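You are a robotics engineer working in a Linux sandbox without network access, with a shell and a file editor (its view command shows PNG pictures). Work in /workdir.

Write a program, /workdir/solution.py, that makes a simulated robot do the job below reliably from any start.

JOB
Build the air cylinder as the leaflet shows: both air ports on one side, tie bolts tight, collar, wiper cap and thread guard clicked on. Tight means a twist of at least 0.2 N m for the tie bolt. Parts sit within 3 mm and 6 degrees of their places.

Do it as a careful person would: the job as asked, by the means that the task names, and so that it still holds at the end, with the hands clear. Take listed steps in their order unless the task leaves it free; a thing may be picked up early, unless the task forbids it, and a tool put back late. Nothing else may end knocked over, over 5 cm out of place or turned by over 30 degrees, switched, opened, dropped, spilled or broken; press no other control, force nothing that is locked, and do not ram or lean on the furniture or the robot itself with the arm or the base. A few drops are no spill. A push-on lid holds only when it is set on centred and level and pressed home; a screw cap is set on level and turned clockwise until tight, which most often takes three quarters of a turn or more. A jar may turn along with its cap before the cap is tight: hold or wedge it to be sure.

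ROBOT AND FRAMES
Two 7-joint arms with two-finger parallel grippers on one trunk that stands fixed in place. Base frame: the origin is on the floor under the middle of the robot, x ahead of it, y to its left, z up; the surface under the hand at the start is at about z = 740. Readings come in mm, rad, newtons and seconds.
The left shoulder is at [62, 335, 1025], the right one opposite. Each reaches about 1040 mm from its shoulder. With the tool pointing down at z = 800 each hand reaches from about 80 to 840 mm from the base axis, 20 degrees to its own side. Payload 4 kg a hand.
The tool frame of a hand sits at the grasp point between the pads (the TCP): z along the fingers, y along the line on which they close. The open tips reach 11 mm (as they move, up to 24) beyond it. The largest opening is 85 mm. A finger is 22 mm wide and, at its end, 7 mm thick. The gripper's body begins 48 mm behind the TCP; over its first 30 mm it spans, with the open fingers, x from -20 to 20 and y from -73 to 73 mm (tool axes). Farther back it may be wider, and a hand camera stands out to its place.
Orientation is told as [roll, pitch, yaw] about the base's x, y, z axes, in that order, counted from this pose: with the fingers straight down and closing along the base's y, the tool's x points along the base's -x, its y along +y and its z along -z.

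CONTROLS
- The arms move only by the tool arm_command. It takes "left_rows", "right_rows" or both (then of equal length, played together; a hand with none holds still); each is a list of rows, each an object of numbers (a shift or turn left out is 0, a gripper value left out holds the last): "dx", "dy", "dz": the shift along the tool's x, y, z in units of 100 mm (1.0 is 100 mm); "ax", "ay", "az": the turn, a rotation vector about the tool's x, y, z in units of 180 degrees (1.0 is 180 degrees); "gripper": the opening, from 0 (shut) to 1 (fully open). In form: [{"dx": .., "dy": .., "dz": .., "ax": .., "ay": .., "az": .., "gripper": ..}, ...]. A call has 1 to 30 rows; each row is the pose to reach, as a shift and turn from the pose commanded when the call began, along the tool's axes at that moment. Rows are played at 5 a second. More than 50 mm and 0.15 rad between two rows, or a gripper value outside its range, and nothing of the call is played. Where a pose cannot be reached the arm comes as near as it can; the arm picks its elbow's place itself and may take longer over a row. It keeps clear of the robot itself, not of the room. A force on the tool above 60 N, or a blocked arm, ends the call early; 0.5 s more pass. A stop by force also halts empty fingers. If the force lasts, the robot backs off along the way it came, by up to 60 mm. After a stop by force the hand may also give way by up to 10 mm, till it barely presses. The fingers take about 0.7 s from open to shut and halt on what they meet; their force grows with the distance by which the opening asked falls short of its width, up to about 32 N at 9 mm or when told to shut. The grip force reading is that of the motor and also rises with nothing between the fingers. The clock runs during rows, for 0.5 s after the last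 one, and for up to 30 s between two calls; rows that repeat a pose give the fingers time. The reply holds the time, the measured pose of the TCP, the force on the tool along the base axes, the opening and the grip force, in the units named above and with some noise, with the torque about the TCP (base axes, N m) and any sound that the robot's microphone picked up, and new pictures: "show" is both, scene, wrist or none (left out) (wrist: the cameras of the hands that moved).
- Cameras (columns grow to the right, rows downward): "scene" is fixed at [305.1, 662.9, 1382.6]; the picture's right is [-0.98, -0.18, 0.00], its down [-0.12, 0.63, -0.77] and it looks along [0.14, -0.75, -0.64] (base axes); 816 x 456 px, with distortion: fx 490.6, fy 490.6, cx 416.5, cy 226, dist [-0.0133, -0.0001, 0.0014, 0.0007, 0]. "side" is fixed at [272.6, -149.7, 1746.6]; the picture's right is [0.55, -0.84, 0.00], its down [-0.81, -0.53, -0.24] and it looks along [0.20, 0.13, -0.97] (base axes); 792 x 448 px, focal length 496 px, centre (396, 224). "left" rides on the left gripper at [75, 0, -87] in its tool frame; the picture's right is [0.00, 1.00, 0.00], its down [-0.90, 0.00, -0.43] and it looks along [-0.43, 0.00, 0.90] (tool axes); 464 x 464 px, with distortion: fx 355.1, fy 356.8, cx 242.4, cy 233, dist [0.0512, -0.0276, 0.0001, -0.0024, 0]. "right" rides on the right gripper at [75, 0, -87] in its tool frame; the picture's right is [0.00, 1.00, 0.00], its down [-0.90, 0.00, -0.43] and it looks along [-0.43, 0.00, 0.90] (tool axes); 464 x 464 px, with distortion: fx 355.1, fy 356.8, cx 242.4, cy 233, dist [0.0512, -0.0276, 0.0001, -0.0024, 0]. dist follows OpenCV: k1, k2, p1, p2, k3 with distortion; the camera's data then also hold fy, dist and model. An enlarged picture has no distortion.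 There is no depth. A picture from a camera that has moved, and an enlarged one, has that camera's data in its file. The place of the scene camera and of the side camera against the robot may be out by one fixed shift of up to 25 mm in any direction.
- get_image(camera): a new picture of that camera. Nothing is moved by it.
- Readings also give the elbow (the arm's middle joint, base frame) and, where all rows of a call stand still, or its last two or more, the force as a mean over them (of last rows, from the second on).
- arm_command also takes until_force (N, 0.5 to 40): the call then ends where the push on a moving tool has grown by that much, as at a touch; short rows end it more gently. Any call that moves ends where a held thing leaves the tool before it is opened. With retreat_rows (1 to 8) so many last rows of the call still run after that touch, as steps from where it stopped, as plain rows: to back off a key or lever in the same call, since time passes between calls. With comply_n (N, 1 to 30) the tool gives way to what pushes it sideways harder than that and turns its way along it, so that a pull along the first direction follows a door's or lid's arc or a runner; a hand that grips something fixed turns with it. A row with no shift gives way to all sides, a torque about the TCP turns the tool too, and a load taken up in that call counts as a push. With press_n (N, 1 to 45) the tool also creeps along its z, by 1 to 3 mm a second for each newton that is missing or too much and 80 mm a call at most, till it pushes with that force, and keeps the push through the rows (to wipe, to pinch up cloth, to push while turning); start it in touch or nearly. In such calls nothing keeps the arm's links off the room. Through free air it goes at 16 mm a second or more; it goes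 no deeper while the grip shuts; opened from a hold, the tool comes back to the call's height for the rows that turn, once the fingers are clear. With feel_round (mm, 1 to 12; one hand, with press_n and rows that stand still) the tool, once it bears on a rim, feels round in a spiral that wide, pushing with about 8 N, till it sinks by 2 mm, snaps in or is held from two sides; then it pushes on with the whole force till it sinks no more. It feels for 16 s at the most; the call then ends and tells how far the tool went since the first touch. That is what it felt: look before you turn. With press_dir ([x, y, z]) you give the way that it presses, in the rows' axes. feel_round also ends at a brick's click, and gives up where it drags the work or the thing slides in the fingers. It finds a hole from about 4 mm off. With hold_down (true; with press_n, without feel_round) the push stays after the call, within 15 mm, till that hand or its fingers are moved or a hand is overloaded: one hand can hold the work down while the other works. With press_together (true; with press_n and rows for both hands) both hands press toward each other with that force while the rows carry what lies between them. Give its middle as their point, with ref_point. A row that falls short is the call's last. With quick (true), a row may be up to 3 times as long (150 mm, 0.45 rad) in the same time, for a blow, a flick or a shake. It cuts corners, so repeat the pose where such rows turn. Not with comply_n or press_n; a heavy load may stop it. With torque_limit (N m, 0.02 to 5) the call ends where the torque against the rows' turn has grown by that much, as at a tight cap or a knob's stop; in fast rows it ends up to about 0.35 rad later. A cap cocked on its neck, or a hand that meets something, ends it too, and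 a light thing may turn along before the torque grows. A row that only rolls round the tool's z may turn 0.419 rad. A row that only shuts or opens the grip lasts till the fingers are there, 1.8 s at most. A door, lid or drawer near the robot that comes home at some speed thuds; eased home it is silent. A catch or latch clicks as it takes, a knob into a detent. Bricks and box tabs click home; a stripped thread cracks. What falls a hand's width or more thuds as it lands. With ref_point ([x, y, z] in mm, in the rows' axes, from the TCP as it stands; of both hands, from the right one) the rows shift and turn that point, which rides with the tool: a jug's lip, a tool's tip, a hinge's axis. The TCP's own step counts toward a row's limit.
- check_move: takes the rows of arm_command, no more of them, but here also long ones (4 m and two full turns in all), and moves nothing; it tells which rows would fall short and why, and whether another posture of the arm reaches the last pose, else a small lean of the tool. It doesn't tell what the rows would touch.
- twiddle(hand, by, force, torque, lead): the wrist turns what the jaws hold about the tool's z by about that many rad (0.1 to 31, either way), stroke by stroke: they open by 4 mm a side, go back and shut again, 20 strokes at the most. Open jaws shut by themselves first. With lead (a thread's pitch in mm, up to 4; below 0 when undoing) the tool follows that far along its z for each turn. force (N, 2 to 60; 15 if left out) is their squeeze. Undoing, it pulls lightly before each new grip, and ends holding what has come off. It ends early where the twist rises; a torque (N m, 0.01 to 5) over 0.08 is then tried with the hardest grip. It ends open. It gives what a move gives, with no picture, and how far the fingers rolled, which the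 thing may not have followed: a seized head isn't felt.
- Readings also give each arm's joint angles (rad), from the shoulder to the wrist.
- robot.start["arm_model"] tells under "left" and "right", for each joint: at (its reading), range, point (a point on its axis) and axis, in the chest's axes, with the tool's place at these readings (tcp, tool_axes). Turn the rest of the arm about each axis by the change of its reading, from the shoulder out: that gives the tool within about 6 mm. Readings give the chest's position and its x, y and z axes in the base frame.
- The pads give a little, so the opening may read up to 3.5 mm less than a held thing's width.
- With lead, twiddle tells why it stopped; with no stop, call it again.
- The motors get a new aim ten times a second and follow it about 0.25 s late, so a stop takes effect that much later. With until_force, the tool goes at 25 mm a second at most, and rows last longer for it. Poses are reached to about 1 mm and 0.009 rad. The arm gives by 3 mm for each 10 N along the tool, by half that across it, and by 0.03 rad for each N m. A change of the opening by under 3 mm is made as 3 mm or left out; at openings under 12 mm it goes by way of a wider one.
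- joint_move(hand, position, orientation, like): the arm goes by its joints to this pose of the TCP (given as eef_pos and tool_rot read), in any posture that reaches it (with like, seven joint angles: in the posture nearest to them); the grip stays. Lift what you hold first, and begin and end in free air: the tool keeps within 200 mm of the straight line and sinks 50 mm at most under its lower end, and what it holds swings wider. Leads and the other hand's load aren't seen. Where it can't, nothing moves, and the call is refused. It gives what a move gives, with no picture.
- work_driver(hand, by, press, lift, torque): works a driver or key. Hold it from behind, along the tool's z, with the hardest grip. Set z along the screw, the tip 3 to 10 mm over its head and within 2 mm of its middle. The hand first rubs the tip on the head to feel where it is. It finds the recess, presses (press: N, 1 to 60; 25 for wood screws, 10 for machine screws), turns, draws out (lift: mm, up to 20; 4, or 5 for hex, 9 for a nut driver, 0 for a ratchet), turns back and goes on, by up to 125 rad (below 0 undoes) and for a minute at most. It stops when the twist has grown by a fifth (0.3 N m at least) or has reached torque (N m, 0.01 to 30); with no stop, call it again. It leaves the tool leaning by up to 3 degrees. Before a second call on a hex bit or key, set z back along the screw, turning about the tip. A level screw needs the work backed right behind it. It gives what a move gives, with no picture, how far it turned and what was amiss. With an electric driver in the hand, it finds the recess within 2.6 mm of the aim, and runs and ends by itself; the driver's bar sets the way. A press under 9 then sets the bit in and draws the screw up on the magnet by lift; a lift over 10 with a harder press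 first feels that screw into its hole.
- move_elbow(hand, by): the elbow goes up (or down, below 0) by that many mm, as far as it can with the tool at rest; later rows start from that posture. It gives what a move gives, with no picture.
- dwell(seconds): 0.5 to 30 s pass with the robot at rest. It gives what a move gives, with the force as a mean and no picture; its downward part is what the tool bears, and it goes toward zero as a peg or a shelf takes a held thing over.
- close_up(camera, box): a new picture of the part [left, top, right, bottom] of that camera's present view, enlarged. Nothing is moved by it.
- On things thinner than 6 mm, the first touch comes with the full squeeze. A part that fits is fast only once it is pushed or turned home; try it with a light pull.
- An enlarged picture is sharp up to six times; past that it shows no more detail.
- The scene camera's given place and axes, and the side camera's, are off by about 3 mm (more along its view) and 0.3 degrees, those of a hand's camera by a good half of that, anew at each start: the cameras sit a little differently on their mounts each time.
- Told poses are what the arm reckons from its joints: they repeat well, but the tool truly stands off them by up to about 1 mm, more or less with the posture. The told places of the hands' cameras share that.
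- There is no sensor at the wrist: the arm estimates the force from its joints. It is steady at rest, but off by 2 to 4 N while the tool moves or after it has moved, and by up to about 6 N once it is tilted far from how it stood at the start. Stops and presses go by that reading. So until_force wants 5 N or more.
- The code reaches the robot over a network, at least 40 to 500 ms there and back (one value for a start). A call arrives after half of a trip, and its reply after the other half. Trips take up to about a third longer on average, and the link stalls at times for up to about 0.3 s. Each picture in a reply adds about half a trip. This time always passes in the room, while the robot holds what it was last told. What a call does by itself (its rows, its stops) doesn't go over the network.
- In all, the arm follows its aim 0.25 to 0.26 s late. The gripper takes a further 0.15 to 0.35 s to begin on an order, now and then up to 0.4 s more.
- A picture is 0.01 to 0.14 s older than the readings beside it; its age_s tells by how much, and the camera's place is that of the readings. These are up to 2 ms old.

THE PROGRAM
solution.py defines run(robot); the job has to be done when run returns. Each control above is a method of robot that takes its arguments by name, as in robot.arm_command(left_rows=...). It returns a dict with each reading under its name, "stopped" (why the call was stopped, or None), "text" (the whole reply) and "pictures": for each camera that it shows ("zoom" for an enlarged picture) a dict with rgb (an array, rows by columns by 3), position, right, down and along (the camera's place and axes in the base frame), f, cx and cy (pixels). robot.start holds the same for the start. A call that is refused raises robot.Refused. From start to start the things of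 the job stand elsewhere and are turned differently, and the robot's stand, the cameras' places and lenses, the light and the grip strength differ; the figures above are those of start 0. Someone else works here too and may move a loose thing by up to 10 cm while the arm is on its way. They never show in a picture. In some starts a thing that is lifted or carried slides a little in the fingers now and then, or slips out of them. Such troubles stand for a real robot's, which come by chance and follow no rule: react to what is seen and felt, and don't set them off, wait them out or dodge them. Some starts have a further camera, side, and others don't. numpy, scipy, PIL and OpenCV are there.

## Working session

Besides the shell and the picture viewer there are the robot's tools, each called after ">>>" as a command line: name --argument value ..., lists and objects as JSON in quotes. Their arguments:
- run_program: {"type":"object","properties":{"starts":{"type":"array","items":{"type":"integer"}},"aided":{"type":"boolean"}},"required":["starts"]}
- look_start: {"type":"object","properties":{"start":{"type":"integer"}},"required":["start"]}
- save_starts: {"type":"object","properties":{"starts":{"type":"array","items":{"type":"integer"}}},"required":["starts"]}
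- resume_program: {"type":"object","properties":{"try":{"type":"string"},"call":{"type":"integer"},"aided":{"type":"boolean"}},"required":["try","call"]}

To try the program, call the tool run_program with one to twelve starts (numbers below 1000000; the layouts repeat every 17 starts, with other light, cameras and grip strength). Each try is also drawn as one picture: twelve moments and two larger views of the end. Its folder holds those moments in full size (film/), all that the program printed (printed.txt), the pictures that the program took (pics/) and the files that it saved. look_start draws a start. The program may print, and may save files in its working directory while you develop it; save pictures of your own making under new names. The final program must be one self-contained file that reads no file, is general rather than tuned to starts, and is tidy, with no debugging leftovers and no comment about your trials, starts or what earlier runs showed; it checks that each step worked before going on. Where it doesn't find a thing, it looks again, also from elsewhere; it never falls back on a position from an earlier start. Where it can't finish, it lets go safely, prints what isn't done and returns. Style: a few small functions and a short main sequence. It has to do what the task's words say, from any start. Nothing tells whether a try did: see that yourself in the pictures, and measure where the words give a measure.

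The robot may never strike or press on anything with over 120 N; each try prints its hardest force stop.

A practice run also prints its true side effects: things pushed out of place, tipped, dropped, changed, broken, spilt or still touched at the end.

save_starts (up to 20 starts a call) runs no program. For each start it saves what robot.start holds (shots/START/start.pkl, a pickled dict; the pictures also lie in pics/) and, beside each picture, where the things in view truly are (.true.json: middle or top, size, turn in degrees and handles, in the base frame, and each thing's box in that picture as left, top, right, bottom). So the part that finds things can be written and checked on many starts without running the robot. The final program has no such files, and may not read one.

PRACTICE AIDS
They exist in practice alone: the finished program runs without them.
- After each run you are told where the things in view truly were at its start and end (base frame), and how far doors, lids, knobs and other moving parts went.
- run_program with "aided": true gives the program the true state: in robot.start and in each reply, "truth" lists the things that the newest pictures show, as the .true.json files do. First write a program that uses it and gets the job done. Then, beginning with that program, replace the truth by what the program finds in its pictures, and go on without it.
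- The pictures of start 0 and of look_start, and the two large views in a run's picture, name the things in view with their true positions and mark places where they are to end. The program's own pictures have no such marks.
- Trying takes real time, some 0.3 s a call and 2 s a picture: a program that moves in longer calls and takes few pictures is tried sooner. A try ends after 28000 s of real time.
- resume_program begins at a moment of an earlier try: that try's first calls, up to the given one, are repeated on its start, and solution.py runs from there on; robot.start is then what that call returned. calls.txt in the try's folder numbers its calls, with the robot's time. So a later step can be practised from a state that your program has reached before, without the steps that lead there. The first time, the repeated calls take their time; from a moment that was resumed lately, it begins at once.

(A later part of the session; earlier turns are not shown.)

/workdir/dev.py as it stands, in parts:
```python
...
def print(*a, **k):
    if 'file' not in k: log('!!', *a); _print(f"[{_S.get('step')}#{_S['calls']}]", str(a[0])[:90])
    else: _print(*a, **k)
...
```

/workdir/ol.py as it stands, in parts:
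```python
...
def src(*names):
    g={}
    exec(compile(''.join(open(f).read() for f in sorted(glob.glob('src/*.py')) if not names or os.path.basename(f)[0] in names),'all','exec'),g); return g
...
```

```bash
cd /workdir && cat src/a_geometry.py src/b_view.py
```

```text
"""Assembles the air cylinder of the leaflet with two arms and their hand cameras.

Parts are found and measured by fitting their known outlines to the pictures. Grasps and paths
are chosen against a height map of the bench. Lengths are in mm, angles in rad; a pose is a
point and a rotation matrix, and the point of a part is the middle of its underside.
"""
from dataclasses import dataclass, replace
from functools import lru_cache
from itertools import product

import cv2
import numpy as np
from scipy.optimize import least_squares
from scipy.spatial.transform import Rotation

TABLE = 740.0
LEVEL = np.eye(3)
UP = np.array([0.0, 0.0, 1.0])
DOWN = np.diag([-1.0, 1.0, -1.0])


class Trouble(Exception):
    """A step did not work out."""


# ---------------------------------------------------------------- geometry

def turn(vector):
    return Rotation.from_rotvec(vector).as_matrix()


def rz(angle):
    c, s = np.cos(angle), np.sin(angle)
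    return np.array([[c, -s, 0], [s, c, 0], [0, 0, 1]])


def ry(angle):
    c, s = np.cos(angle), np.sin(angle)
    return np.array([[c, 0, s], [0, 1, 0], [-s, 0, c]])


def tool(yaw, lean=0.0):
    """Fingers down, leaning about their closing line so that the camera comes lower."""
    return rz(yaw) @ ry(-lean) @ DOWN


def unit(v):
    return v / (np.linalg.norm(v, axis=-1, keepdims=True) + 1e-9)


def gap(a, b):
    """Distance as seen from above."""
    return np.linalg.norm((np.asarray(a) - b)[..., :2], axis=-1)


def heading(Q):
    return np.arctan2(Q[1, 0], Q[0, 0])


def tilt(Q):
    return np.arccos(np.clip(Q[2, 2], -1, 1))


def along(axis):
    """A frame with this z axis and a level y axis."""
    return rz(np.arctan2(axis[1], axis[0])) @ ry(np.arccos(np.clip(unit(axis)[2], -1, 1)))


def circle(r, z=0.0, n=16):
    a = np.linspace(0, 2 * np.pi, n, endpoint=False)
    return np.c_[r * np.cos(a), r * np.sin(a), np.full(n, z)]


def drum(r, low, high):
    return np.vstack([circle(r, low), circle(r, high)])


def box(xs, ys, zs, step=np.inf):
    """Corners of a box, or points about `step` apart on its faces."""
    axes = [np.linspace(a, b, max(2, int(np.ceil(abs(b - a) / step)) + 1)) for a, b in (xs, ys, zs)]
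    P = np.array(list(product(*axes)))
    return P[((P == P.min(0)) | (P == P.max(0))).any(1)]


# ---------------------------------------------------------------- the parts

class Shape:
    """A turned profile (radius, height), on a square plate with four bolt holes if `plate` is its top."""

    def __init__(self, profile, face, colour, hulls=None, plate=None):
        self.profile, self.plate = np.array(profile, float), plate
        self.radius, self.height = self.profile.max(0)
        self.face, self.colour = face, colour
        self.hulls = hulls or [drum(self.radius, 0, self.height)]
        self.extent = max(gap(h, 0).max() for h in self.hulls)
        section = np.zeros((int(self.height * 10) + 3, int(self.radius * 10) + 3), np.uint8)
        cv2.fillPoly(section, [np.round(self.profile * 10).astype(np.int32)], 1)
        self.section = cv2.erode(section, np.ones((3, 3)))

    def edges(self, eye):
        """Points and tangents of the edges that are seen from `eye`, in the part's own frame."""
        curves = []

        def hoop(r, z, middle=(0, 0, 0)):
            P = circle(r, z, int(16 + 2.5 * r))
            curves.append((P + middle, unit(np.cross(UP, P))))

        def line(a, b):
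            steps = np.linspace(0, 1, int(np.linalg.norm(b - a) / 2) + 3)[1:-1, None]
            curves.append((a + steps * (b - a), 0 * steps + unit(b - a)))

        for (r, z), (r2, z2) in zip(self.profile, np.roll(self.profile, -1, 0)):
            if r > 0 and (self.plate is None or z >= self.plate):
                hoop(r, z)
            if r == r2 and z2 > z + 2 and gap(eye, 0) > r > 0:
                for side in (-1, 1):
                    Q = rz(np.arctan2(eye[1], eye[0]) + side * np.arccos(r / gap(eye, 0)))
                    line(Q @ [r, 0, z], Q @ [r, 0, z2])
        for k in range(4 if self.plate else 0):
            Q = rz(k * np.pi / 2)
            line(Q @ [39.8, -39.8, self.plate], Q @ [39.8, 39.8, self.plate])
            hoop(4.7, self.plate, Q @ HOLE)
            hoop(3.2, self.plate - 1.5, Q @ HOLE)
        P, T = map(np.vstack, zip(*curves))
        steps = np.geomspace(0.4, max(self.height, 2 * self.radius), 50)[:, None]
        X = P[:, None] + unit(eye - P)[:, None] * steps
        i, j = np.round(X[..., 2] * 10).astype(int), np.round(gap(X, 0) * 10).astype(int)
        inside = (i >= 0) & (i < self.section.shape[0]) & (j < self.section.shape[1])
        seen = ~(self.section[i * inside, j * inside] * inside).any(1)
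        return P[seen], T[seen]


def ring(outer, bore, height, colour, bevel=1.0, bore_bevel=1.0):
    a, b, c, d = bore / 2, outer / 2, bore_bevel, bevel
    profile = [(a + c, 0), (b - d, 0), (b, d), (b, height - d), (b - d, height), (a + c, height), (a, height - c), (a, c)]
    return Shape(profile, (a, b, height - 0.5), colour)


HOLE = np.array([30.0, 30.0, 0.0])
METAL = (0.02, -0.03)
# face: inner radius, outer radius and height of what shows from above; colour: log red/green, log blue/green.
SHAPES = {
    'base': Shape([(0, 34), (24.6, 34), (24.6, 38.8), (23.4, 40), (12, 40), (12, 44), (11, 45), (9.7, 45), (8.5, 43.8),
                   (8.5, 21), (0, 21)], (26, 38, 34), METAL, plate=34,
                  hulls=[box((-40, 40), (-60, 60), (0, 10), 12), box((-40, 40), (-40, 40), (0, 34)), drum(25, 34, 40),
                         drum(12, 40, 45), box((40, 56), (-8, 8), (12, 30))]),
    'barrel seal': ring(57, 50, 4, (0.29, 0.42), 0.9, 1.1),
    'bumper ring': ring(40, 25, 8, (0.32, -0.65)),
    'piston rod': Shape([(0, 0), (7, 0), (8, 1), (8, 24), (24, 24), (24, 28.5), (23.5, 29), (12, 29), (12, 64), (10.5, 65.5),
                         (8, 65.5), (8, 159.5), (5.8, 161), (5.8, 175), (4.8, 176), (0, 176)], (13, 24, 28), METAL,
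                        hulls=[drum(24, 24, 29), drum(12, 0, 65), drum(8, 65, 160), drum(6, 160, 176)]),
    'piston seal': Shape([(13.5, 0), (24, 0), (24.4, 0.8), (23, 4.5), (24.4, 8.2), (24, 9), (16.8, 7), (15, 9), (13.5, 9),
                          (12.5, 8), (12.5, 1)], (12.5, 24.4, 8.5), (-0.44, 0.37)),
    'guide ring': ring(48.8, 25, 10, METAL, 0.9),
    'magnet ring': ring(47, 25, 8, (0.29, -0.16)),
    'piston disc': ring(48.3, 16.8, 8, METAL, 1.1),
    'collar': ring(28, 16.7, 12, (0.17, -0.56), 0.8),
    'barrel': ring(57, 50, 96, METAL, 0.2, 1.4),
    'stepped seal': Shape([(20.5, 0), (23, 0), (24.5, 1.5), (24.5, 6), (28.5, 6), (28.5, 8.5), (28, 9), (21.5, 9), (20.5, 8)],
                          (20.5, 28.5, 8.5), (-0.57, -0.37)),
    'head': Shape([(16.9, 26), (16.9, 37.7), (16.6, 38), (12.8, 38), (12, 37.2), (12, 18), (8.5, 18), (8.5, 0), (16.9, 0)],
                  (19, 38, 26), METAL, plate=26,
                  hulls=[box((-40, 40), (-40, 40), (0, 26), 12), drum(17, 26, 38), box((40, 56), (-8, 8), (6, 24))]),
    'tie bolt': Shape([(0, 0), (2.5, 0), (3, 0.5), (3, 16), (3, 135), (7, 135), (7, 147), (12.3, 147), (12.3, 161), (0, 161)],
                      (0, 12.3, 160), METAL, hulls=[drum(3, 0, 135), drum(12.5, 135, 161)]),
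    'guide bush': ring(23.2, 16.8, 26, (0.26, -0.4), 0.8, 0.8),
    'wiper cap': Shape([(15.5, 0), (16.2, 0.7), (16.2, 11), (14.2, 13), (8.4, 13), (8.4, 10), (13, 10), (13, 0)],
                       (8.4, 16, 12), (-0.65, -0.02)),
    'thread guard': Shape([(0, 0), (9.5, 0), (9.5, 16.5), (8, 18), (0, 18)], (0, 9.4, 16.5), (0.9, 0.0)),
}


@dataclass(eq=False)
class Part:
    """A part and its pose; the x axis of the base and of the head points to the air port."""
    name: str
    at: np.ndarray
    Q: np.ndarray

    @property
    def shape(self):
        return SHAPES[self.name]

    def point(self, local):
        return self.at + np.asarray(local, float) @ self.Q.T

    def solids(self):
        return [self.point(hull) for hull in self.shape.hulls]

    def raised(self, height):
        return Part(self.name, self.at + height * UP, self.Q)

    def showpiece(self):
        """Points round that portion of the part by which it is measured."""
        if self.shape.plate:
            return self.point(box((-40, 40), (-40, 40), (self.shape.plate, self.shape.height)))
        return np.vstack(self.solids()[-1:] if self.name == 'tie bolt' and tilt(self.Q) < 0.2 else self.solids())


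# ---------------------------------------------------------------- pictures

def edge_field(image, blur):
    """Edge strength (0 to 1) with the direction of the edge's normal as a doubled complex angle."""
    soft = cv2.GaussianBlur(image, (0, 0), blur)
    g = cv2.Sobel(soft, -1, 1, 0) + 1j * cv2.Sobel(soft, -1, 0, 1)
    return (g * g).sum(2) / (np.linalg.norm(g, axis=2) + 20) ** 2


class View:
    """A picture with its camera. `hidden` marks the pixels that nearer things cover."""

    def __init__(self, picture, correction=np.zeros(6), grey=None):
        self.told = picture
        axes = np.array([picture['right'], picture['down'], picture['along']]).T
        self.eye = picture['position'] + axes @ correction[:3]
        self.axes = axes @ turn(correction[3:] / 100)
        self.focal = np.array([picture['f'], picture.get('fy', picture['f'])])
        self.centre = np.array([picture['cx'], picture['cy']])
        self.dist = np.array(picture.get('dist', np.zeros(5)), float)
        self.rgb = picture['rgb'].astype(np.float32)
        self.soft = cv2.GaussianBlur(self.rgb, (0, 0), 0.8)
        self.hidden = np.zeros(self.rgb.shape[:2], np.uint8)
        self.grey = np.log(np.median(self.rgb[:len(self.rgb) * 2 // 3:4, ::4], (0, 1)) + 10) if grey is None else grey
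        self.field = lru_cache(None)(lambda blur: edge_field(self.rgb, blur))
        self.plan = lru_cache(2)(self.plan)

    def depth(self, P):
        return (P - self.eye) @ self.axes[:, 2]

    def project(self, P):
        d = (P - self.eye) @ self.axes
        x, y = np.moveaxis(np.clip(d[..., :2] / np.maximum(d[..., 2:], 1), -1.5, 1.5), -1, 0)
        k1, k2, p1, p2 = self.dist[:4]
        r2 = x * x + y * y
        s = 1 + k1 * r2 + k2 * r2 * r2 + 2 * p1 * y + 2 * p2 * x
        return np.stack([x * s + p2 * r2, y * s + p1 * r2], -1) * self.focal + self.centre

    def ray(self, uv):
        xy = cv2.undistortPoints(((np.reshape(uv, (-1, 1, 2)) - self.centre) / self.focal), np.eye(3), self.dist)[:, 0]
        return unit(np.c_[xy, np.ones(len(xy))] @ self.axes.T)

    def hide(self, solids):
        for solid in solids:
            solid = solid[self.depth(solid) > 10]
            if len(solid) > 2:
                cv2.fillConvexPoly(self.hidden, cv2.convexHull(self.project(solid).astype(np.int32)), 1)
        return self

    def sample(self, image, uv, blank=0):
        """The image's nearest pixels; `blank` outside the picture and where it is hidden."""
        u, v = np.moveaxis(np.rint(uv).astype(int), -1, 0)
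        height, width = self.hidden.shape
        cu, cv = u.clip(2, width - 3), v.clip(2, height - 3)
        return np.where((cu == u) & (cv == v) & (self.hidden[cv, cu] == 0), image[cv, cu], blank)

    def shows(self, P):
        return self.sample(self.hidden, self.project(P), 1) == 0

    def colours(self, P):
        """Log red/green, log blue/green and log brightness at the visible points, against the picture's median."""
        u, v = np.rint(self.project(P[self.shows(P)])).astype(int).T
        c = np.log(self.rgb[v, u] + 10) - self.grey
        return np.c_[c[:, 0] - c[:, 1], c[:, 2] - c[:, 1], c.max(1)] if len(c) else np.zeros((1, 3))

    def plan(self, height, area, pixel):
        """The edge field of a level plane over `area` (x range, y range), as seen from straight above."""
        x, y = np.meshgrid(np.arange(*area[0], pixel), np.arange(*area[1], pixel))
        uv = self.project(np.dstack([x, y, np.full(x.shape, height)])).astype(np.float32)
        return x, y, uv, edge_field(cv2.remap(self.rgb, uv[..., 0], uv[..., 1], cv2.INTER_LINEAR), 0.8)

    def outline(self, shape, at, Q):
        """The visible edge points of a shape, with their pixels and their normals in the picture."""
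        P, T = shape.edges(np.linalg.solve(Q, self.eye - at))
        P, T = at + P @ Q.T, T @ Q.T
        P, T = P[self.shows(P)], T[self.shows(P)]
        uv = self.project(P)
        return P, uv, unit(self.project(P + 0.1 * T) - uv)[:, ::-1] * [-1, 1]

    def search(self, shape, at, Q, reach, pivot=np.inf):
        """The best level shift of an outline within `reach`, and its score. A pivot height stays put."""
        P, uv, normal = self.outline(shape, at, Q)
        if len(P) < 20:
            return at, 0.0
        scale = self.focal[0] / self.depth(P).mean()
        step = max(0.3, 0.7 / scale, reach / 25)
        ticks = np.arange(-reach, reach + step / 2, step)
        shifts = np.stack(np.meshgrid(ticks, ticks), -1).reshape(-1, 2)
        share = 1 - (P - at) @ Q[:, 2:] / pivot
        moves = np.stack([self.project(P + share * way) - uv for way in LEVEL[:2]])
        edges = self.sample(self.field(round(max(0.7, 0.8 * step * scale), 1)), uv + np.tensordot(shifts, moves, 1))
        scores = (edges * (normal @ [1, -1j]) ** 2).real.mean(1)
        return at + [*shifts[scores.argmax()], 0], scores.max()

    def pull(self, uv, normal, spread):
        """How far along their normals the nearest edges lie from these pixels, and how clear they are."""
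        d = np.arange(-np.ceil(3 * spread) - 1, np.ceil(3 * spread) + 1.1, 0.5)
        X = (uv[:, None] + normal[:, None] * d[:, None]).astype(np.float32)
        strips = cv2.remap(self.soft, X[..., 0], X[..., 1], cv2.INTER_LINEAR, borderMode=cv2.BORDER_REPLICATE)
        slope = np.linalg.norm(np.gradient(strips, d, axis=1), axis=2)
        bell = np.exp(-0.5 * (d / spread) ** 2)
        weight = slope * slope / (slope + 6) * bell + 1e-9
        return weight @ d / weight.sum(1), weight.sum(1) / (weight.sum(1) + 2 * bell.sum())

    def refine(self, shape, at, Q, play, spreads, frame=LEVEL):
        """Settles an outline on the edges. `play` is the expected error along the frame's axes and about them."""
        P0, _, normal = self.outline(shape, at, Q)
        if len(P0) < 20:
            return at, Q
        x, stiffness, middle = np.zeros(6), (np.array(play) + 1e-6) ** -2.0, P0.mean(0)
        for spread in spreads:
            arms = (P0 - middle) @ turn(frame @ x[3:]).T
            P = middle + frame @ x[:3] + arms
            uv = self.project(P)
            offset, weight = self.pull(uv, normal, spread)
            ways = [*frame.T, *(np.cross(axis, arms) for axis in frame.T)]
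            J = np.array([((self.project(P + way / 1000) - uv) * normal).sum(1) * 1000 for way in ways])
            x += np.linalg.solve(J * weight / 4 @ J.T + np.diag(stiffness), J * weight / 4 @ offset * 1.5 - x * stiffness)
        return middle + frame @ x[:3] + turn(frame @ x[3:]) @ (at - middle), turn(frame @ x[3:]) @ Q

    def fit(self, shape, at, Q, reach, play, deep=0, frame=LEVEL):
        """The pose near a guess, also up to `deep` along the line of sight, and its score."""
        sight = unit(at + Q[:, 2] * shape.face[2] - self.eye)
        tries = [self.search(shape, at + sight * d, Q, reach) for d in np.arange(-deep, deep + 1, 1.5)]
        at, Q = self.refine(shape, max(tries, key=lambda t: t[1])[0], Q, play, (3, 3, 2, 2, 1.5, 1.5), frame)
        at, Q = self.refine(shape, at, Q, play, (2, 1.5, 1.5, 1, 1, 1, 1, 1), frame)
        return at, Q, self.search(shape, at, Q, 0)[1]

    def in_sight(self, part):
        """The share of a part's edges that the picture can show."""
        return self.shows(part.point(part.shape.edges((self.eye - part.at) @ part.Q)[0])).mean()
```

```bash
cd /workdir && cat src/c_find.py src/d_bench.py
```

```text
# ---------------------------------------------------------------- finding parts

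def colour_match(view, part):
    """The share of the part's upper face that has the right colour and is evenly bright."""
    inner, outer, height = part.shape.face
    radii = inner + min(2, (outer - inner) / 2), (inner + outer) / 2
    seen, wanted = view.colours(part.point(np.vstack([circle(r, height, 24) for r in radii]))), np.array(part.shape.colour)
    hue = 1 / (1 + (gap(seen, [*wanted, 0]) / (0.12 + 0.35 * np.linalg.norm(wanted))) ** 4)
    light = np.median(seen[:, 2])
    plausible = light < -0.2 if part.name == 'tie bolt' else light > -0.5
    return plausible * np.mean(hue / (1 + ((seen[:, 2] - light) / 0.55) ** 4))


def judge(view, part, reach):
    """How well the view shows the part within `reach` of this place (0 to 1), and the part moved there."""
    at, score = view.search(part.shape, part.at, part.Q, reach)
    part = Part(part.name, at, part.Q)
    return score * colour_match(view, part) * np.sqrt(view.in_sight(part)), part


def face_port(view, part):
    """Turns a base or a head by quarter turns so that its x axis points to the brass and blue air port."""
    def evidence(Q):
        nut, collet = (view.colours(part.at + box((x, x + 3), (-4, 4), (z, z + 3), 2) @ Q.T) @ [1, -1, 0]
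                       for x, z in ((43, part.shape.plate - 10), (51, part.shape.plate - 10)))
        return np.percentile(nut, 80) - np.percentile(collet, 20)
    part.Q = max((part.Q @ rz(k * np.pi / 2) for k in range(4)), key=evidence)
    return evidence(part.Q)


def dark_bore(view, part):
    """Near 1 for the through bore of the head, near 0 for the shallow socket of the base."""
    darkest = np.percentile(view.colours(part.point(np.vstack([circle(r, 25) for r in (2, 5, 8)])))[:, 2], 10)
    return 1 / (1 + np.exp((darkest + 0.75) / 0.1))


@lru_cache(None)
def stencils(name, pixel):
    """The outline of a part's upper face as kernels for an edge field, one for each heading worth trying."""
    shape = SHAPES[name]
    if shape.plate:
        P, T = shape.edges(1000 * UP)
        P, T = P[gap(P, 0) > 30], T[gap(P, 0) > 30]
    else:
        P = np.vstack([circle(r, 0, 90) for r in shape.face[:2] if r > 0])
        T = unit(np.cross(UP, P))
    half, kernels = int(gap(P, 0).max() / pixel) + 2, []
    for yaw in np.radians(np.arange(0, 90, 5) if shape.plate else [0]):
        kernel = np.zeros((2 * half + 1,) * 2, complex)
        i, j, _ = (np.rint(P @ rz(yaw).T / pixel).astype(int).clip(-half, half) + half).T
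        np.add.at(kernel, (j, i), -(T @ rz(yaw).T @ [1, 1j, 0]) ** 2 / len(P))
        kernels.append((yaw, kernel))
    return kernels


def upright_candidates(view, name, floor, area, most=4, pixel=1.25):
    """Places in `area` (x range, y range) where the part may stand at height `floor`, with their scores."""
    shape = SHAPES[name]
    area = tuple((max(low, middle - 320), min(high, middle + 320)) for (low, high), middle in zip(area, view.eye))
    if any(high - low < 60 for low, high in area):
        return []
    x, y, uv, field = view.plan(4 * round((floor + shape.face[2]) / 4), area, pixel)
    field = field * (view.sample(view.hidden, uv, 1) == 0)
    yaws, kernels = zip(*stencils(name, pixel))
    maps = np.array([cv2.filter2D(field.real, -1, k.real) + cv2.filter2D(field.imag, -1, k.imag) for k in kernels])
    best, found = maps.max(0), []
    for _ in range(5 * most):
        j, i = np.unravel_index(best.argmax(), best.shape)
        if best[j, i] < 0.05 or len(found) == most:
            break
        cv2.circle(best, (i, j), int(0.6 * shape.face[1] / pixel), -1, -1)
        part = Part(name, np.array([x[j, i], y[j, i], floor]), rz(yaws[maps[:, j, i].argmax()]))
        if colour_match(view, part) > 0.2:
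            score, part = judge(view, part, 2)
            if shape.plate:
                score *= np.clip(face_port(view, part), 0.5, 1)
            if shape.plate and floor == TABLE:
                score *= 1 - 0.6 * abs(dark_bore(view, part) - (name == 'head'))
            found.append((score, part))
    return found


def fallen_candidates(view, name):
    """Poses in which a long part may lie or lean on the table, from the straight edges in the picture."""
    shape, found = SHAPES[name], []
    walls = [(r, z, z2) for (r, z), (r2, z2) in zip(shape.profile, shape.profile[1:]) if r == r2 and z2 > z + 2]
    shaft, low, high = max(walls, key=lambda wall: wall[2] - wall[1])
    flanks = np.array([(side * r, z) for r, a, b in walls for z in np.arange(a + 2, b, 5) for side in (-1, 1)])
    rims = np.array([(side * r, z) for r, a, b in walls for z in (a, b) for side in (-1, 1)])
    segments = cv2.createLineSegmentDetector().detect(view.rgb.mean(2).astype(np.uint8))[0]
    for ends in [] if segments is None else segments.reshape(-1, 2, 2).astype(float):
        first, last = view.ray(ends)
        sight, across = unit(first + last), unit(np.cross(first, last))
        length = np.linalg.norm(last - first) * (view.eye[2] - TABLE) / max(-sight[2], 0.1)
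        if not 0.3 * (high - low) < length < 1.6 * shape.height or view.sample(view.hidden, ends.mean(0), 1):
            continue
        angle = np.radians(np.arange(0, 360, 3))[:, None]
        axes = np.cos(angle) * sight + np.sin(angle) * unit(last - first)
        axes = axes[(axes[:, 2] > -0.2) & (abs(axes @ sight) < 0.9)]
        lift = (np.outer(gap(axes, 0), shape.profile[:, 0]) - np.outer(axes[:, 2], shape.profile[:, 1])).max(1)
        k, station, offset = np.array(list(product(range(len(axes)), np.arange(low, high, 3), np.linspace(-shaft, shaft, 5)))).T
        axis, lift = axes[k.astype(int)], lift[k.astype(int)]
        at = view.eye + offset[:, None] * across - station[:, None] * axis
        at += sight * ((TABLE + lift - at[:, 2]) / sight[2])[:, None]
        field = view.field(1.0) * (unit(ends[1] - ends[0]) @ [1, -1j]) ** 2
        score = sum(sign * view.sample(field.real, view.project(at[:, None] + P[:, :1] * way + P[:, 1:] * axis[:, None])).sum(1)
                    for sign, P, way in ((-1, flanks, across), (1, rims, np.cross(axis, across)[:, None])))
        found.append((score.max(), Part(name, at[score.argmax()], along(axis[score.argmax()]))))
    parts = [part for _, part in sorted(found, key=lambda t: -t[0])[:5]]
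    for part in parts:
        part.at, part.Q = view.refine(shape, part.at, part.Q, (3, 3, 1, 0.05, 0.05, 0.05), (2, 2, 1.5, 1.5, 1, 1))
    return [judge(view, part, 0.5) for part in parts]


def locate(views, corners, around, reach):
    """The level pose of a fixture, near `around`, in which its outline through `corners` fits the views best."""
    sides = [np.linspace(a, b, int(np.linalg.norm(b - a) / 14) + 3) for a, b in zip(corners, np.roll(corners, -1, 0))]
    P, T = np.vstack([side[1:-1] for side in sides]), np.vstack([unit(side[2:] - side[1:-1]) for side in sides])
    at, yaw = np.array(around, float), 0.0
    for reach, step, sweep, blur in ((reach, 6, 0.2, 3.0), (12, 1.5, 0.04, 1.0)):
        ticks = np.arange(-reach, reach + 1, step)
        places, yaws = at + list(product(ticks, ticks, [0])), yaw + np.linspace(-sweep, sweep, 9)
        scores = np.zeros((len(yaws), len(places)))
        for (k, angle), view in product(enumerate(yaws), views):
            X = P @ rz(angle).T
            tangent = unit(view.project(at + X + T @ rz(angle).T) - view.project(at + X)) @ [1, -1j]
            scores[k] -= (view.sample(view.field(blur), view.project(places[:, None] + X)) * tangent ** 2).real.mean(1)
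        k, i = np.unravel_index(scores.argmax(), scores.shape)
        at, yaw = places[i], yaws[k]
    return at, rz(yaw), scores.max()


# ---------------------------------------------------------------- the bench

MARGINS = (-2, 0, 2, 4, 8, 14, 24)
CROWDING = np.array([np.inf, 16, 8, 4, 2, 0.8, 0.3, 0])  # cost by the number of margins that are kept
RACK_TOP = np.array([(-25, -43, 42), (25, -43, 42), (25, -267, 42), (-25, -267, 42)], float)
LEAFLET_FACE = np.array([(0, -210, 1), (0, 210, 1), (145, 210, 251), (145, -210, 251)], float)
RAILS = 13.7  # the barrel seal is laid out on two rails of this height
# Distinct colours come first, so that the grey parts are looked for among fewer things.
PLAIN_FIRST = ('barrel seal', 'stepped seal', 'piston seal', 'piston seal', 'bumper ring', 'wiper cap', 'thread guard',
               'collar', 'magnet ring', 'guide bush', 'head', 'base', 'piston disc', 'guide ring', 'barrel', 'piston rod',
               *['tie bolt'] * 4)
LONG = ('piston rod', 'barrel', 'tie bolt', 'guide bush')


class Relief:
    """Height maps of what stands on the bench, widened by each of the margins."""
    CORNER, CELL = np.array([0, -750]), 2.0

    def __init__(self, solids):
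        top = np.full((750, 600), TABLE, np.float32)
        for solid in sorted(solids, key=lambda s: s[:, 2].max()):
            cells = np.rint((solid[:, :2] - self.CORNER) / self.CELL).astype(np.int32)
            cv2.fillConvexPoly(top, cv2.convexHull(cells), float(solid[:, 2].max()))
        self.maps = [(cv2.erode if m < 0 else cv2.dilate)(top, cv2.getStructuringElement(cv2.MORPH_ELLIPSE, (abs(m) + 1,) * 2))
                     for m in MARGINS]

    def cells(self, P):
        i, j = np.moveaxis(np.rint((P[..., :2] - self.CORNER) / self.CELL).astype(int), -1, 0)
        return j.clip(0, 749) * 600 + i.clip(0, 599)

    def room(self, P):
        """The level distance from each point to the nearest thing."""
        return self.CELL * cv2.distanceTransform((self.maps[1] <= TABLE).astype(np.uint8), cv2.DIST_L2, 5).take(self.cells(P))

    def rises(self, P, slack=np.inf):
        """For each margin: how far each set of points has to go up to keep it. `slack` caps the margin below."""
        cells = self.cells(P)
        return np.array([(top.take(cells) + np.minimum(m, slack) - P[..., 2]).max(-1) for m, top in zip(MARGINS, self.maps)])

    def crowding(self, P, slack=np.inf):
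        return CROWDING[(self.rises(P, slack) <= 0.01).sum(0)]


class Bench:
    """What stands where: the furniture, the loose parts, and the cylinder as far as it is built."""

    def __init__(self):
        self.rack = self.leaflet = None
        self.loose, self.built = [], []

    @property
    def base(self):
        return self.built[0]

    def on_rack(self, P):
        return self.rack[0] + np.asarray(P, float) @ self.rack[1].T

    def in_rack(self, part):
        return part.name == 'tie bolt' and tilt(part.Q) < 0.2 and abs((part.at - self.rack[0]) @ self.rack[1][:, 0]) < 10

    def fixtures(self):
        at, Q = self.leaflet
        slabs = [at + box((x - 2, 280 - 0.8 * x), (-212, 212), (0, 1.75 * (x + 10))) @ Q.T for x in range(0, 150, 10)]
        return slabs + [self.on_rack(box((-26, 26), ys, (0, top))) for ys, top in (((-267, -43), 42), ((-345, -267), 26))]

    def surroundings(self):
        """The stand of the barrel seal, the two walls, and the work place beyond the tape."""
        return [self.on_rack(box(*spans)) for spans in (
            ((-26, 26), (-43, 38), (0, RAILS - 1)), ((-900, 500), (-800, -457), (0, 900)), ((335, 600), (-800, 900), (0, 900)),
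            ((-320, 335), (460, 900), (0, 80)), ((80, 335), (460, 900), (0, 300)))]

    def solids(self, without=()):
        return self.fixtures() + [s for part in self.loose + self.built if part not in without for s in part.solids()]

    def relief(self, without=()):
        return Relief(self.solids(without) + self.surroundings() if self.rack else [])

    def beside(self, point):
        """The solids other than those that stand round this point."""
        return self.solids([part for part in self.loose + self.built if gap(part.at, point) < 10])

    def flush_with(self, goal):
        """The built parts that the fingers come down on by design when they set a part on the cylinder."""
        on_cylinder = self.built and gap(goal.at, self.base.at) < 45
        return [part for part in self.built if on_cylinder and part.name not in ('piston rod', 'tie bolt')]

    def in_front_of(self, part, height):
        """What may cover a view from above onto the part at this height."""
        return [np.maximum(s, [-np.inf, -np.inf, height]) for s in self.solids([part]) if s[:, 2].max() > height + 1]

    def area(self):
        corners = self.on_rack([(-345, -470, 0), (335, 450, 0)])
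        return tuple(zip(*corners[:, :2]))

    def free_places(self):
        return self.on_rack(list(product(range(-280, 200, 12), range(-390, 340, 12), [0])))

    def shift_cylinder(self, anchor, at, Q):
        """Takes the built parts along to where one of them has been seen."""
        spin, old = rz(heading(Q @ anchor.Q.T)), anchor.at.copy()
        for part in self.built:
            part.at, part.Q = np.append(at[:2], old[2]) + spin @ (part.at - old), spin @ part.Q

    def anchor(self):
        """The square part that is on top of the cylinder, by which it is located."""
        return [part for part in self.built if part.shape.plate][-1]

    def find_fixtures(self, views):
        at, Q, score = locate(views, RACK_TOP, (650, -90, TABLE), 240)
        if score < 0.8:
            raise Trouble('the bolt rack is not in sight')
        self.rack = at, Q
        self.leaflet = locate(views, LEAFLET_FACE, self.on_rack((100, 165, 0)), 90)[:2]
        self.loose = [Part('tie bolt', self.on_rack((0, -71 - 56 * k, 5)), Q) for k in range(4)]

    def find(self, views, name):
        found = [c for view in views for c in upright_candidates(view, name, TABLE, self.area()) if gap(c[1].at, self.rack[0]) > 35]
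        if name == 'barrel seal':
            found += [c for view in views for c in upright_candidates(view, name, TABLE + RAILS, self.area())
                      if gap(c[1].at, self.rack[0]) < 25]
        if name in LONG and max((score for score, _ in found), default=0) < 0.45:
            found += [(score + 0.15, part) for view in views for score, part in fallen_candidates(view, name)]
        score, part = max(found, key=lambda t: t[0], default=(0, None))
        return part if score > 0.4 else None

    def follow_cylinder(self, views):
        """Looks for the cylinder if it does not stand where it stood."""
        anchor = self.anchor()
        if max(judge(view, anchor, 4)[0] for view in views) < 0.3:
            found = [c for view in views for c in upright_candidates(view, anchor.name, anchor.at[2], self.area())]
            score, seen = max((c for c in found if gap(c[1].at, anchor.at) < 130), key=lambda t: t[0], default=(0, None))
            if score > 0.3:
                self.shift_cylinder(anchor, seen.at, seen.Q)

    def update(self, views):
        """Confirms the known parts, and looks for the others. Returns the names of those that are not found."""
        def hide(solids):
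            for view in views:
                view.hide(solids)

        if self.rack is None:
            self.find_fixtures(views)
        hide(self.fixtures()[:-2])
        if self.built:
            self.follow_cylinder(views)
        doubtful = []
        for part in [part for part in self.loose if not self.in_rack(part)]:
            score, moved = max((judge(view, part, 4) for view in views), key=lambda t: t[0])
            self.loose.remove(part)
            (self.loose if score > 0.4 else doubtful).append(moved if score > 0.4 else part)
        wanted, missing = list(PLAIN_FIRST), []
        for part in self.loose + self.built:
            hide(part.solids())
            wanted.remove(part.name)
        for name in wanted:
            if name != 'barrel seal':
                hide(self.fixtures()[-2:])
            part = self.find(views, name) or next((p for p in doubtful if p.name == name and p not in self.loose), None)
            if part is None:
                missing.append(name)
            else:
                (self.built if name == 'base' else self.loose).append(part)
                hide(part.solids())
        return missing
```

```bash
cd /workdir && cat mont.py; sed -n '58,68p' runs/028_start34/calls.txt | cut -c1-300; grep -n "pick barrel" -A12 runs/028_start35/log.txt | head -40 | cut -c1-220; grep -n "pick barrel" -A14 runs/027_start34/log.txt | head -24 | cut -c1-220; grep -n "purple" -B2 -A22 exp3_full.py | head -90
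```

```text
import sys, cv2, numpy as np
def montage(files, out, cols=3, scale=1.0, labels=None):
    ims=[cv2.imread(f) if isinstance(f,str) else f for f in files]
    ims=[cv2.resize(i,None,fx=scale,fy=scale,interpolation=cv2.INTER_AREA if scale<1 else cv2.INTER_CUBIC) for i in ims]
    h=max(i.shape[0] for i in ims); w=max(i.shape[1] for i in ims)
    rows=(len(ims)+cols-1)//cols
    M=np.zeros((rows*h,cols*w,3),np.uint8)
    for k,i in enumerate(ims):
        r,c=divmod(k,cols); M[r*h:r*h+i.shape[0],c*w:c*w+i.shape[1]]=i
        lab=labels[k] if labels else (files[k].split('/')[-1][:-4] if isinstance(files[k],str) else str(k))
        cv2.putText(M,lab,(c*w+4,r*h+14),0,0.45,(0,255,255),1)
    cv2.imwrite(out,M)
if __name__=='__main__':
    montage(sys.argv[4:],sys.argv[1],int(sys.argv[2]),float(sys.argv[3]))
58 162.4 s arm_command
59 174.7 s joint_move
60 181.3 s arm_command
61 181.5 s close_up
62 182.9 s arm_command
63 186.0 s arm_command
64 188.3 s arm_command
65 190.0 s arm_command
66 192.1 s arm_command
67 198.8 s joint_move
68 201.0 s arm_command
74:>> pick barrel seal [563.81 -39.29 753.7 ] left cost 0.3 lean 0.0 rise 0
75-  #58 arm_c l t170.2 n3  p[447.5, 93.0, 970.9] F[2.1, 0.4, -0.8] w85.2
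76-  #59 joint l t182.2 n0  p[544.5, -20.1, 970.9] F[1.3, 0.9, 0.2] w85.2
77-  #60 arm_c l t188.8 n5 until_force=12 p[544.7, -20.2, 828.9] F[-0.1, 0.3, 0.3] w20.0
78-  #61 close_up left
79-    fit barrel seal [564.81 -40.22 753.48] moved [ 1.   -0.93 -0.22] rot [-0.  0. -0.] score 0.58 col 0.42 vis 0.91
80-  #62 arm_c l t190.5 n2  p[545.7, -21.6, 819.2] F[1.0, 0.4, 0.7] w20.0
81-  #63 arm_c l t193.7 n12 until_force=6 p[545.8, -21.4, 778.2] F[0.8, 0.5, 0.8] w20.0
82-  #64 arm_c l t195.7 n3  p[546.3, -22.3, 780.9] F[1.3, 0.7, 3.9] w0.0
83-  #65 arm_c l t197.2 n3  p[546.0, -21.4, 779.1] F[1.0, 0.8, -0.4] w20.0
84-!! Trouble: the fingers missed the barrel seal
85->> survey 
86-  #66 arm_c l t199.2 n6  p[545.5, -21.2, 971.3] F[0.5, 0.8, 0.1] w20.0
--
117:>> pick barrel seal [566.82 -39.07 753.48] right cost 0.0 lean 0.0 rise 0
118-  #93 arm_c r t255.7 n4  p[447.7, 17.1, 974.0] F[-0.2, 0.8, -0.4] w85.2
119-  #94 joint r t266.9 n0  p[589.4, -25.4, 971.2] F[-1.0, 0.6, -0.8] w85.2
120-  #95 arm_c r t273.5 n5 until_force=12 p[589.7, -25.9, 828.2] F[-0.2, -0.1, -0.8] w19.6
121-  #96 close_up right
122-    fit barrel seal [568.32 -37.06 753.95] moved [1.5  2.01 0.47] rot [ 0.  0. -0.] score 0.59 col 0.43 vis 0.92
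123-  #97 arm_c r t275.1 n2  p[591.3, -23.6, 819.4] F[-0.3, 0.4, -0.3] w19.6
124-  #98 arm_c r t278.3 n12 until_force=6 p[591.0, -23.9, 779.1] F[-0.2, 1.9, 0.2] w19.6
125-  #99 arm_c r t280.2 n3  p[591.1, -23.9, 779.3] F[-0.1, 2.0, 0.2] w0.0
126-  #100 arm_c r t282.2 n3  p[591.1, -23.7, 779.3] F[0.0, 2.0, 0.7] w20.0
127-!! Trouble: the fingers missed the barrel seal
128->> survey 
129-  #101 arm_c r t284.3 n6  p[591.6, -23.4, 971.0] F[-0.6, -0.9, -0.7] w20.0
--
160:>> pick barrel seal [583.07  -9.12 740.  ] right cost 8.0 lean 0.0 rise 0
161-  #128 arm_c r t340.0 n4  p[450.3, 20.0, 973.8] F[0.7, 0.3, -1.2] w85.2
162-  #129 joint r t349.6 n0  p[609.6, -9.1, 970.7] F[-0.9, -0.3, -0.3] w85.2
163-  #130 arm_c r t356.8 n5 until_force=12 p[609.7, -9.4, 815.5] F[0.7, 0.0, 0.7] w20.4
164-  #131 close_up right
165-    fit barrel seal [584.   -18.54 740.06] moved [ 0.93 -9.42  0.06] rot [0. 0. 0.] score 0.24 col 0.36 vis 0.47
166-!! Trouble: the barrel seal is not where it was
167->> survey 
168-  #132 arm_c r t359.0 n5  p[610.0, -9.5, 971.1] F[-0.3, 0.2, -0.3] w20.4
169-  #133 joint r t363.0 n0  p[239.5, -330.3, 1119.9] F[0.6, 0.9, 0.2] w20.4
170-  #134 arm_c r t365.0 n2 until_force=12 p[239.7, -330.2, 1120.0] F[0.7, 0.9, 0.1] w85.2
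171-  #135 joint l t368.4 n0  p[439.7, 129.8, 1079.2] F[0.4, 1.6, -0.8] w85.2
74:>> pick barrel seal [564.82 -39.03 753.7 ] left cost 0.3 lean 0.0 rise 0
75-  #58 arm_c l t159.5 n3  p[447.2, 168.6, 970.7] F[0.2, -1.2, -0.8] w85.3
76-  #59 joint l t171.8 n0  p[551.4, -16.0, 970.8] F[0.6, 0.9, 1.2] w85.3
77-  #60 arm_c l t178.4 n5 until_force=12 p[550.7, -16.2, 828.7] F[-1.0, -0.1, 1.2] w20.0
78-  #61 close_up left
79-    fit barrel seal [565.41 -40.26 753.43] moved [ 0.59 -1.23 -0.27] rot [-0.  0.  0.] score 0.64 col 0.44 vis 0.90
80-  #62 arm_c l t180.0 n2  p[552.6, -17.2, 819.4] F[-2.3, 1.0, 2.2] w20.0
81-  #63 arm_c l t183.1 n12 until_force=6 p[551.6, -16.8, 778.4] F[0.5, 0.7, 1.0] w20.0
82-  #64 arm_c l t185.1 n3  p[551.6, -16.8, 778.9] F[-0.1, 0.8, 1.8] w5.2
83-  #65 arm_c l t186.8 n5  p[552.9, -17.3, 798.2] F[1.8, -0.8, -1.5] w2.9
84-!! Trouble: the barrel seal slipped out of the fingers
85->> survey 
86-  #66 arm_c l t188.8 n6  p[552.0, -17.3, 970.6] F[-0.5, 0.3, 1.7] w2.9
87-  #67 joint l t195.4 n0  p[239.8, 330.3, 1119.7] F[0.9, -0.6, 0.8] w2.9
88-  #68 arm_c l t196.5 n2 until_force=12 p[240.3, 329.9, 1120.3] F[0.9, 0.5, 0.8] w72.3 HEARD thud
7-    p=tcp(c); A.jm([*p[:2],950],R)
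8-    A.go(grip=20,hold=3); A.go(p+[0,0,50],hold=2)
9:    c,_,_=A.fit('purple',c,reach=8,tag='pick'); c[2]=753.7; p=tcp(c)
10-    A.go(p+[0,0,15],step=15); A.go(p,step=5,until_force=6)
11-    A.go(grip=0,hold=4)
12-    h=A.R.T@(c-A.pos); hQ=A.R.T
13:    A.go(p+[0,0,20],step=4,hold=2); h,hQ=inhand(A,'purple',h,hQ)
14-    A.go(p+[0,0,100]); R=tool(0.2)
15-    p=B+[0,0,41]-R@h
16:    A.go(p+[0,0,60]); A.go(p+[0,0,6],hold=2); h,hQ=inhand(A,'purple',h,hQ); p=B+[0,0,37]-R@h
17-    A.go(p+[0,0,8],hold=1); A.go(p,step=2,until_force=5); A.rep('down')
18:    A.go(grip=14,hold=3); A.go(A.cp+[0,0,50],step=10,hold=1); L.fit('purple',B+[0,0,34],play=(2,2,2,.03,.03,0),deep=4.5)
19-    c=np.array([342,76,740.]); R=tool(2.3)
20-    def tcp(c): return c+[0,0,3]-R@[0,-13.,tip(14)]
21-    p=tcp(c); A.jm([*p[:2],900],R); A.go(grip=19,hold=3); A.go(p+[0,0,50],hold=2)
22-    c,_,_=A.fit('bumper',c,reach=8,tag='pick'); p=tcp(c)
23-    A.go(p+[0,0,15],step=15); A.go(p,step=3,until_force=6); A.rep('at'); A.zoom(c,80)
24-    A.go(grip=0,hold=4); A.rep('gripped')
25-    h=A.R.T@(c-A.pos); hQ=A.R.T
26-    A.go(p+[0,0,20],step=4,hold=2); h,hQ=inhand(A,'bumper',h,hQ)
27-    A.go(p+[0,0,100]); p=B+[0,0,46]-R@h
28-    A.go(p+[0,0,60]); A.go(p+[0,0,6],hold=2); h,hQ=inhand(A,'bumper',h,hQ); p=B+[0,0,38]-R@h
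29-    A.go(p+[0,0,9],hold=1); A.go(p,step=2,until_force=5); A.rep('down')
30-    A.go(grip=19,hold=3); A.rep('open'); A.go(A.cp+[0,0,50],step=10,hold=1); L.fit('bumper',B+[0,0,40],play=(2,2,2,.03,.03,0),deep=4.5)
31-    L.jm(*PARK[L])
32-    h,hQ=pick(Rr,'rod',[309,-172,740],1.2,gz=176-45,w0=16,hover=1010); h=place(Rr,'rod',h,hQ,B+[0,0,24],788,1.4,hover=1010); let_go(Rr,40,1010)
33-    z=53
34-    for A,name,xy,yaw in ((Rr,'blue',(372,-254),1.2),(Rr,'white',(477,-140),1.9),(L,'magnet',(317,264),1.4),(Rr,'blue',(393,-172),1.2),(Rr,'disc',(365,-69),1.6),(L,'collar',(491,0),0.9)):
35-        O=L if A is Rr else Rr
36-        if np.linalg.norm(O.pos-PARK[O][0])>5: O.jm(*PARK[O])
37-        h,hQ=pick(A,name,[*xy,740],yaw,hover=1010); h=place(A,name,h,hQ,B+[0,0,z],940,1.4,hover=1010,stop=875-740-z); let_go(A,2*SH[name].radius+14,1010)
38-        A.fit(name,B+[0,0,z],play=(2,2,2,.03,.03,0),deep=4.5); z+=SH[name].height
39-    A=L; R=tool(1.4,0.56); p=B+[0,0,110]-R@[11,0,tip(18)]
40-    A.jm(p+[0,0,150],R); A.go(grip=30,hold=3); A.go(p+[0,0,25],step=20,until_force=8,hold=1); A.rep('above'); A.fit('collar',B+[0,0,98],play=(2,2,2,.03,.03,0),deep=4.5)
```

View /workdir/runs/028_start34/pics/082_zoom.png

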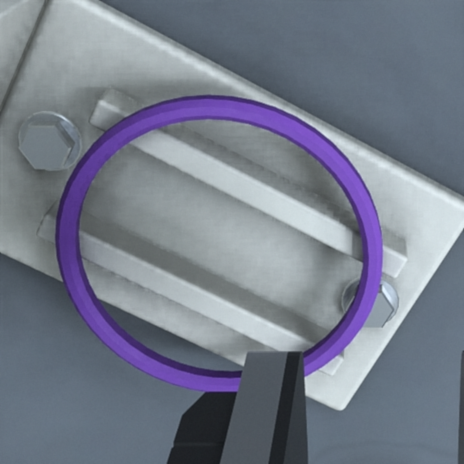

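```bash
cd /workdir && cat ol.py ed.py; cat > t6.py <<'E'
import ol,pickle,json,cv2,numpy as np
from mont import montage
S=ol.src() if callable(getattr(ol,'src',None)) else None
print(type(S))
E
python3 t6.py; cat runs/028_start34/pics/082_zoom.json
```

```text
# offline helpers
import json,glob,os,time,numpy as np,cv2
from mont import montage
from lay import truth
np.set_printoptions(precision=2,suppress=True,linewidth=200)
def src(*names):
    g={}
    exec(compile(''.join(open(f).read() for f in sorted(glob.glob('src/*.py')) if not names or os.path.basename(f)[0] in names),'all','exec'),g); return g
def load(f):
    f=f.replace('.png','').replace('.json','')
    p={k:(np.array(v) if isinstance(v,list) else v) for k,v in json.load(open(f+'.json')).items()}
    p['rgb']=cv2.imread(f+'.png')[:,:,::-1].copy(); return p
def surveys():
    for d in sorted(glob.glob('runs/025_*')+glob.glob('runs/026_*')):
        s=int(d.split('start')[1]); yield s,[load(f) for f in sorted(glob.glob(d+'/pics/*.png')) if '/000_' not in f]
NAMES={'cylinder base':'base','cylinder barrel':'barrel','cylinder head':'head'}
def true_parts(s):
    out=[]
    for t in truth(s%17):
        n=NAMES.get(t['name'],t['name']); c=np.array([*t['centre'][:2],t['foot_top_z'][0]],float); a=np.radians(t['yaw'])
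        if n in('base','head'):
            out.append((n,c,a,t))
        else: out.append((n,c,a,t))
    return out
def draw(v,items,s=1.5):
    im=cv2.resize(v.told['rgb'][:,:,::-1],None,fx=s,fy=s,interpolation=cv2.INTER_CUBIC)
    for S,c,Q,col in items:
        P,uv,n=v.outline(S,np.array(c,float),Q)
        for u in uv: cv2.circle(im,tuple(np.round(((u+0.5)*s-0.5)*8).astype(int)),7,col,-1,cv2.LINE_AA,3)
    return im
def sub(p,a,b,n=1):
    s=open(p).read(); assert a in s,(p,a); open(p,'w').write(s.replace(a,b) if n==0 else s.replace(a,b,n))
def between(p,a,b,new):
    s=open(p).read(); i=s.index(a); j=s.index(b,i) if b else len(s); open(p,'w').write(s[:i]+new+s[j:])
A_,B_,C_,D_,E_,F_,G_,H_=['/workdir/src/'+n for n in ('a_geometry.py','b_view.py','c_find.py','d_bench.py','e_arm.py','f_plan.py','g_moves.py','h_job.py')]
<class 'dict'>
{"position": [485.1, -53.6, 915.2], "right": [-0.501, 0.8654, 0.0019], "down": [0.7809, 0.4511, 0.4319], "along": [0.373, 0.2179, -0.9019], "f": 1012.2, "cx": 390.7, "cy": 251.6, "age_s": 0.045}
```

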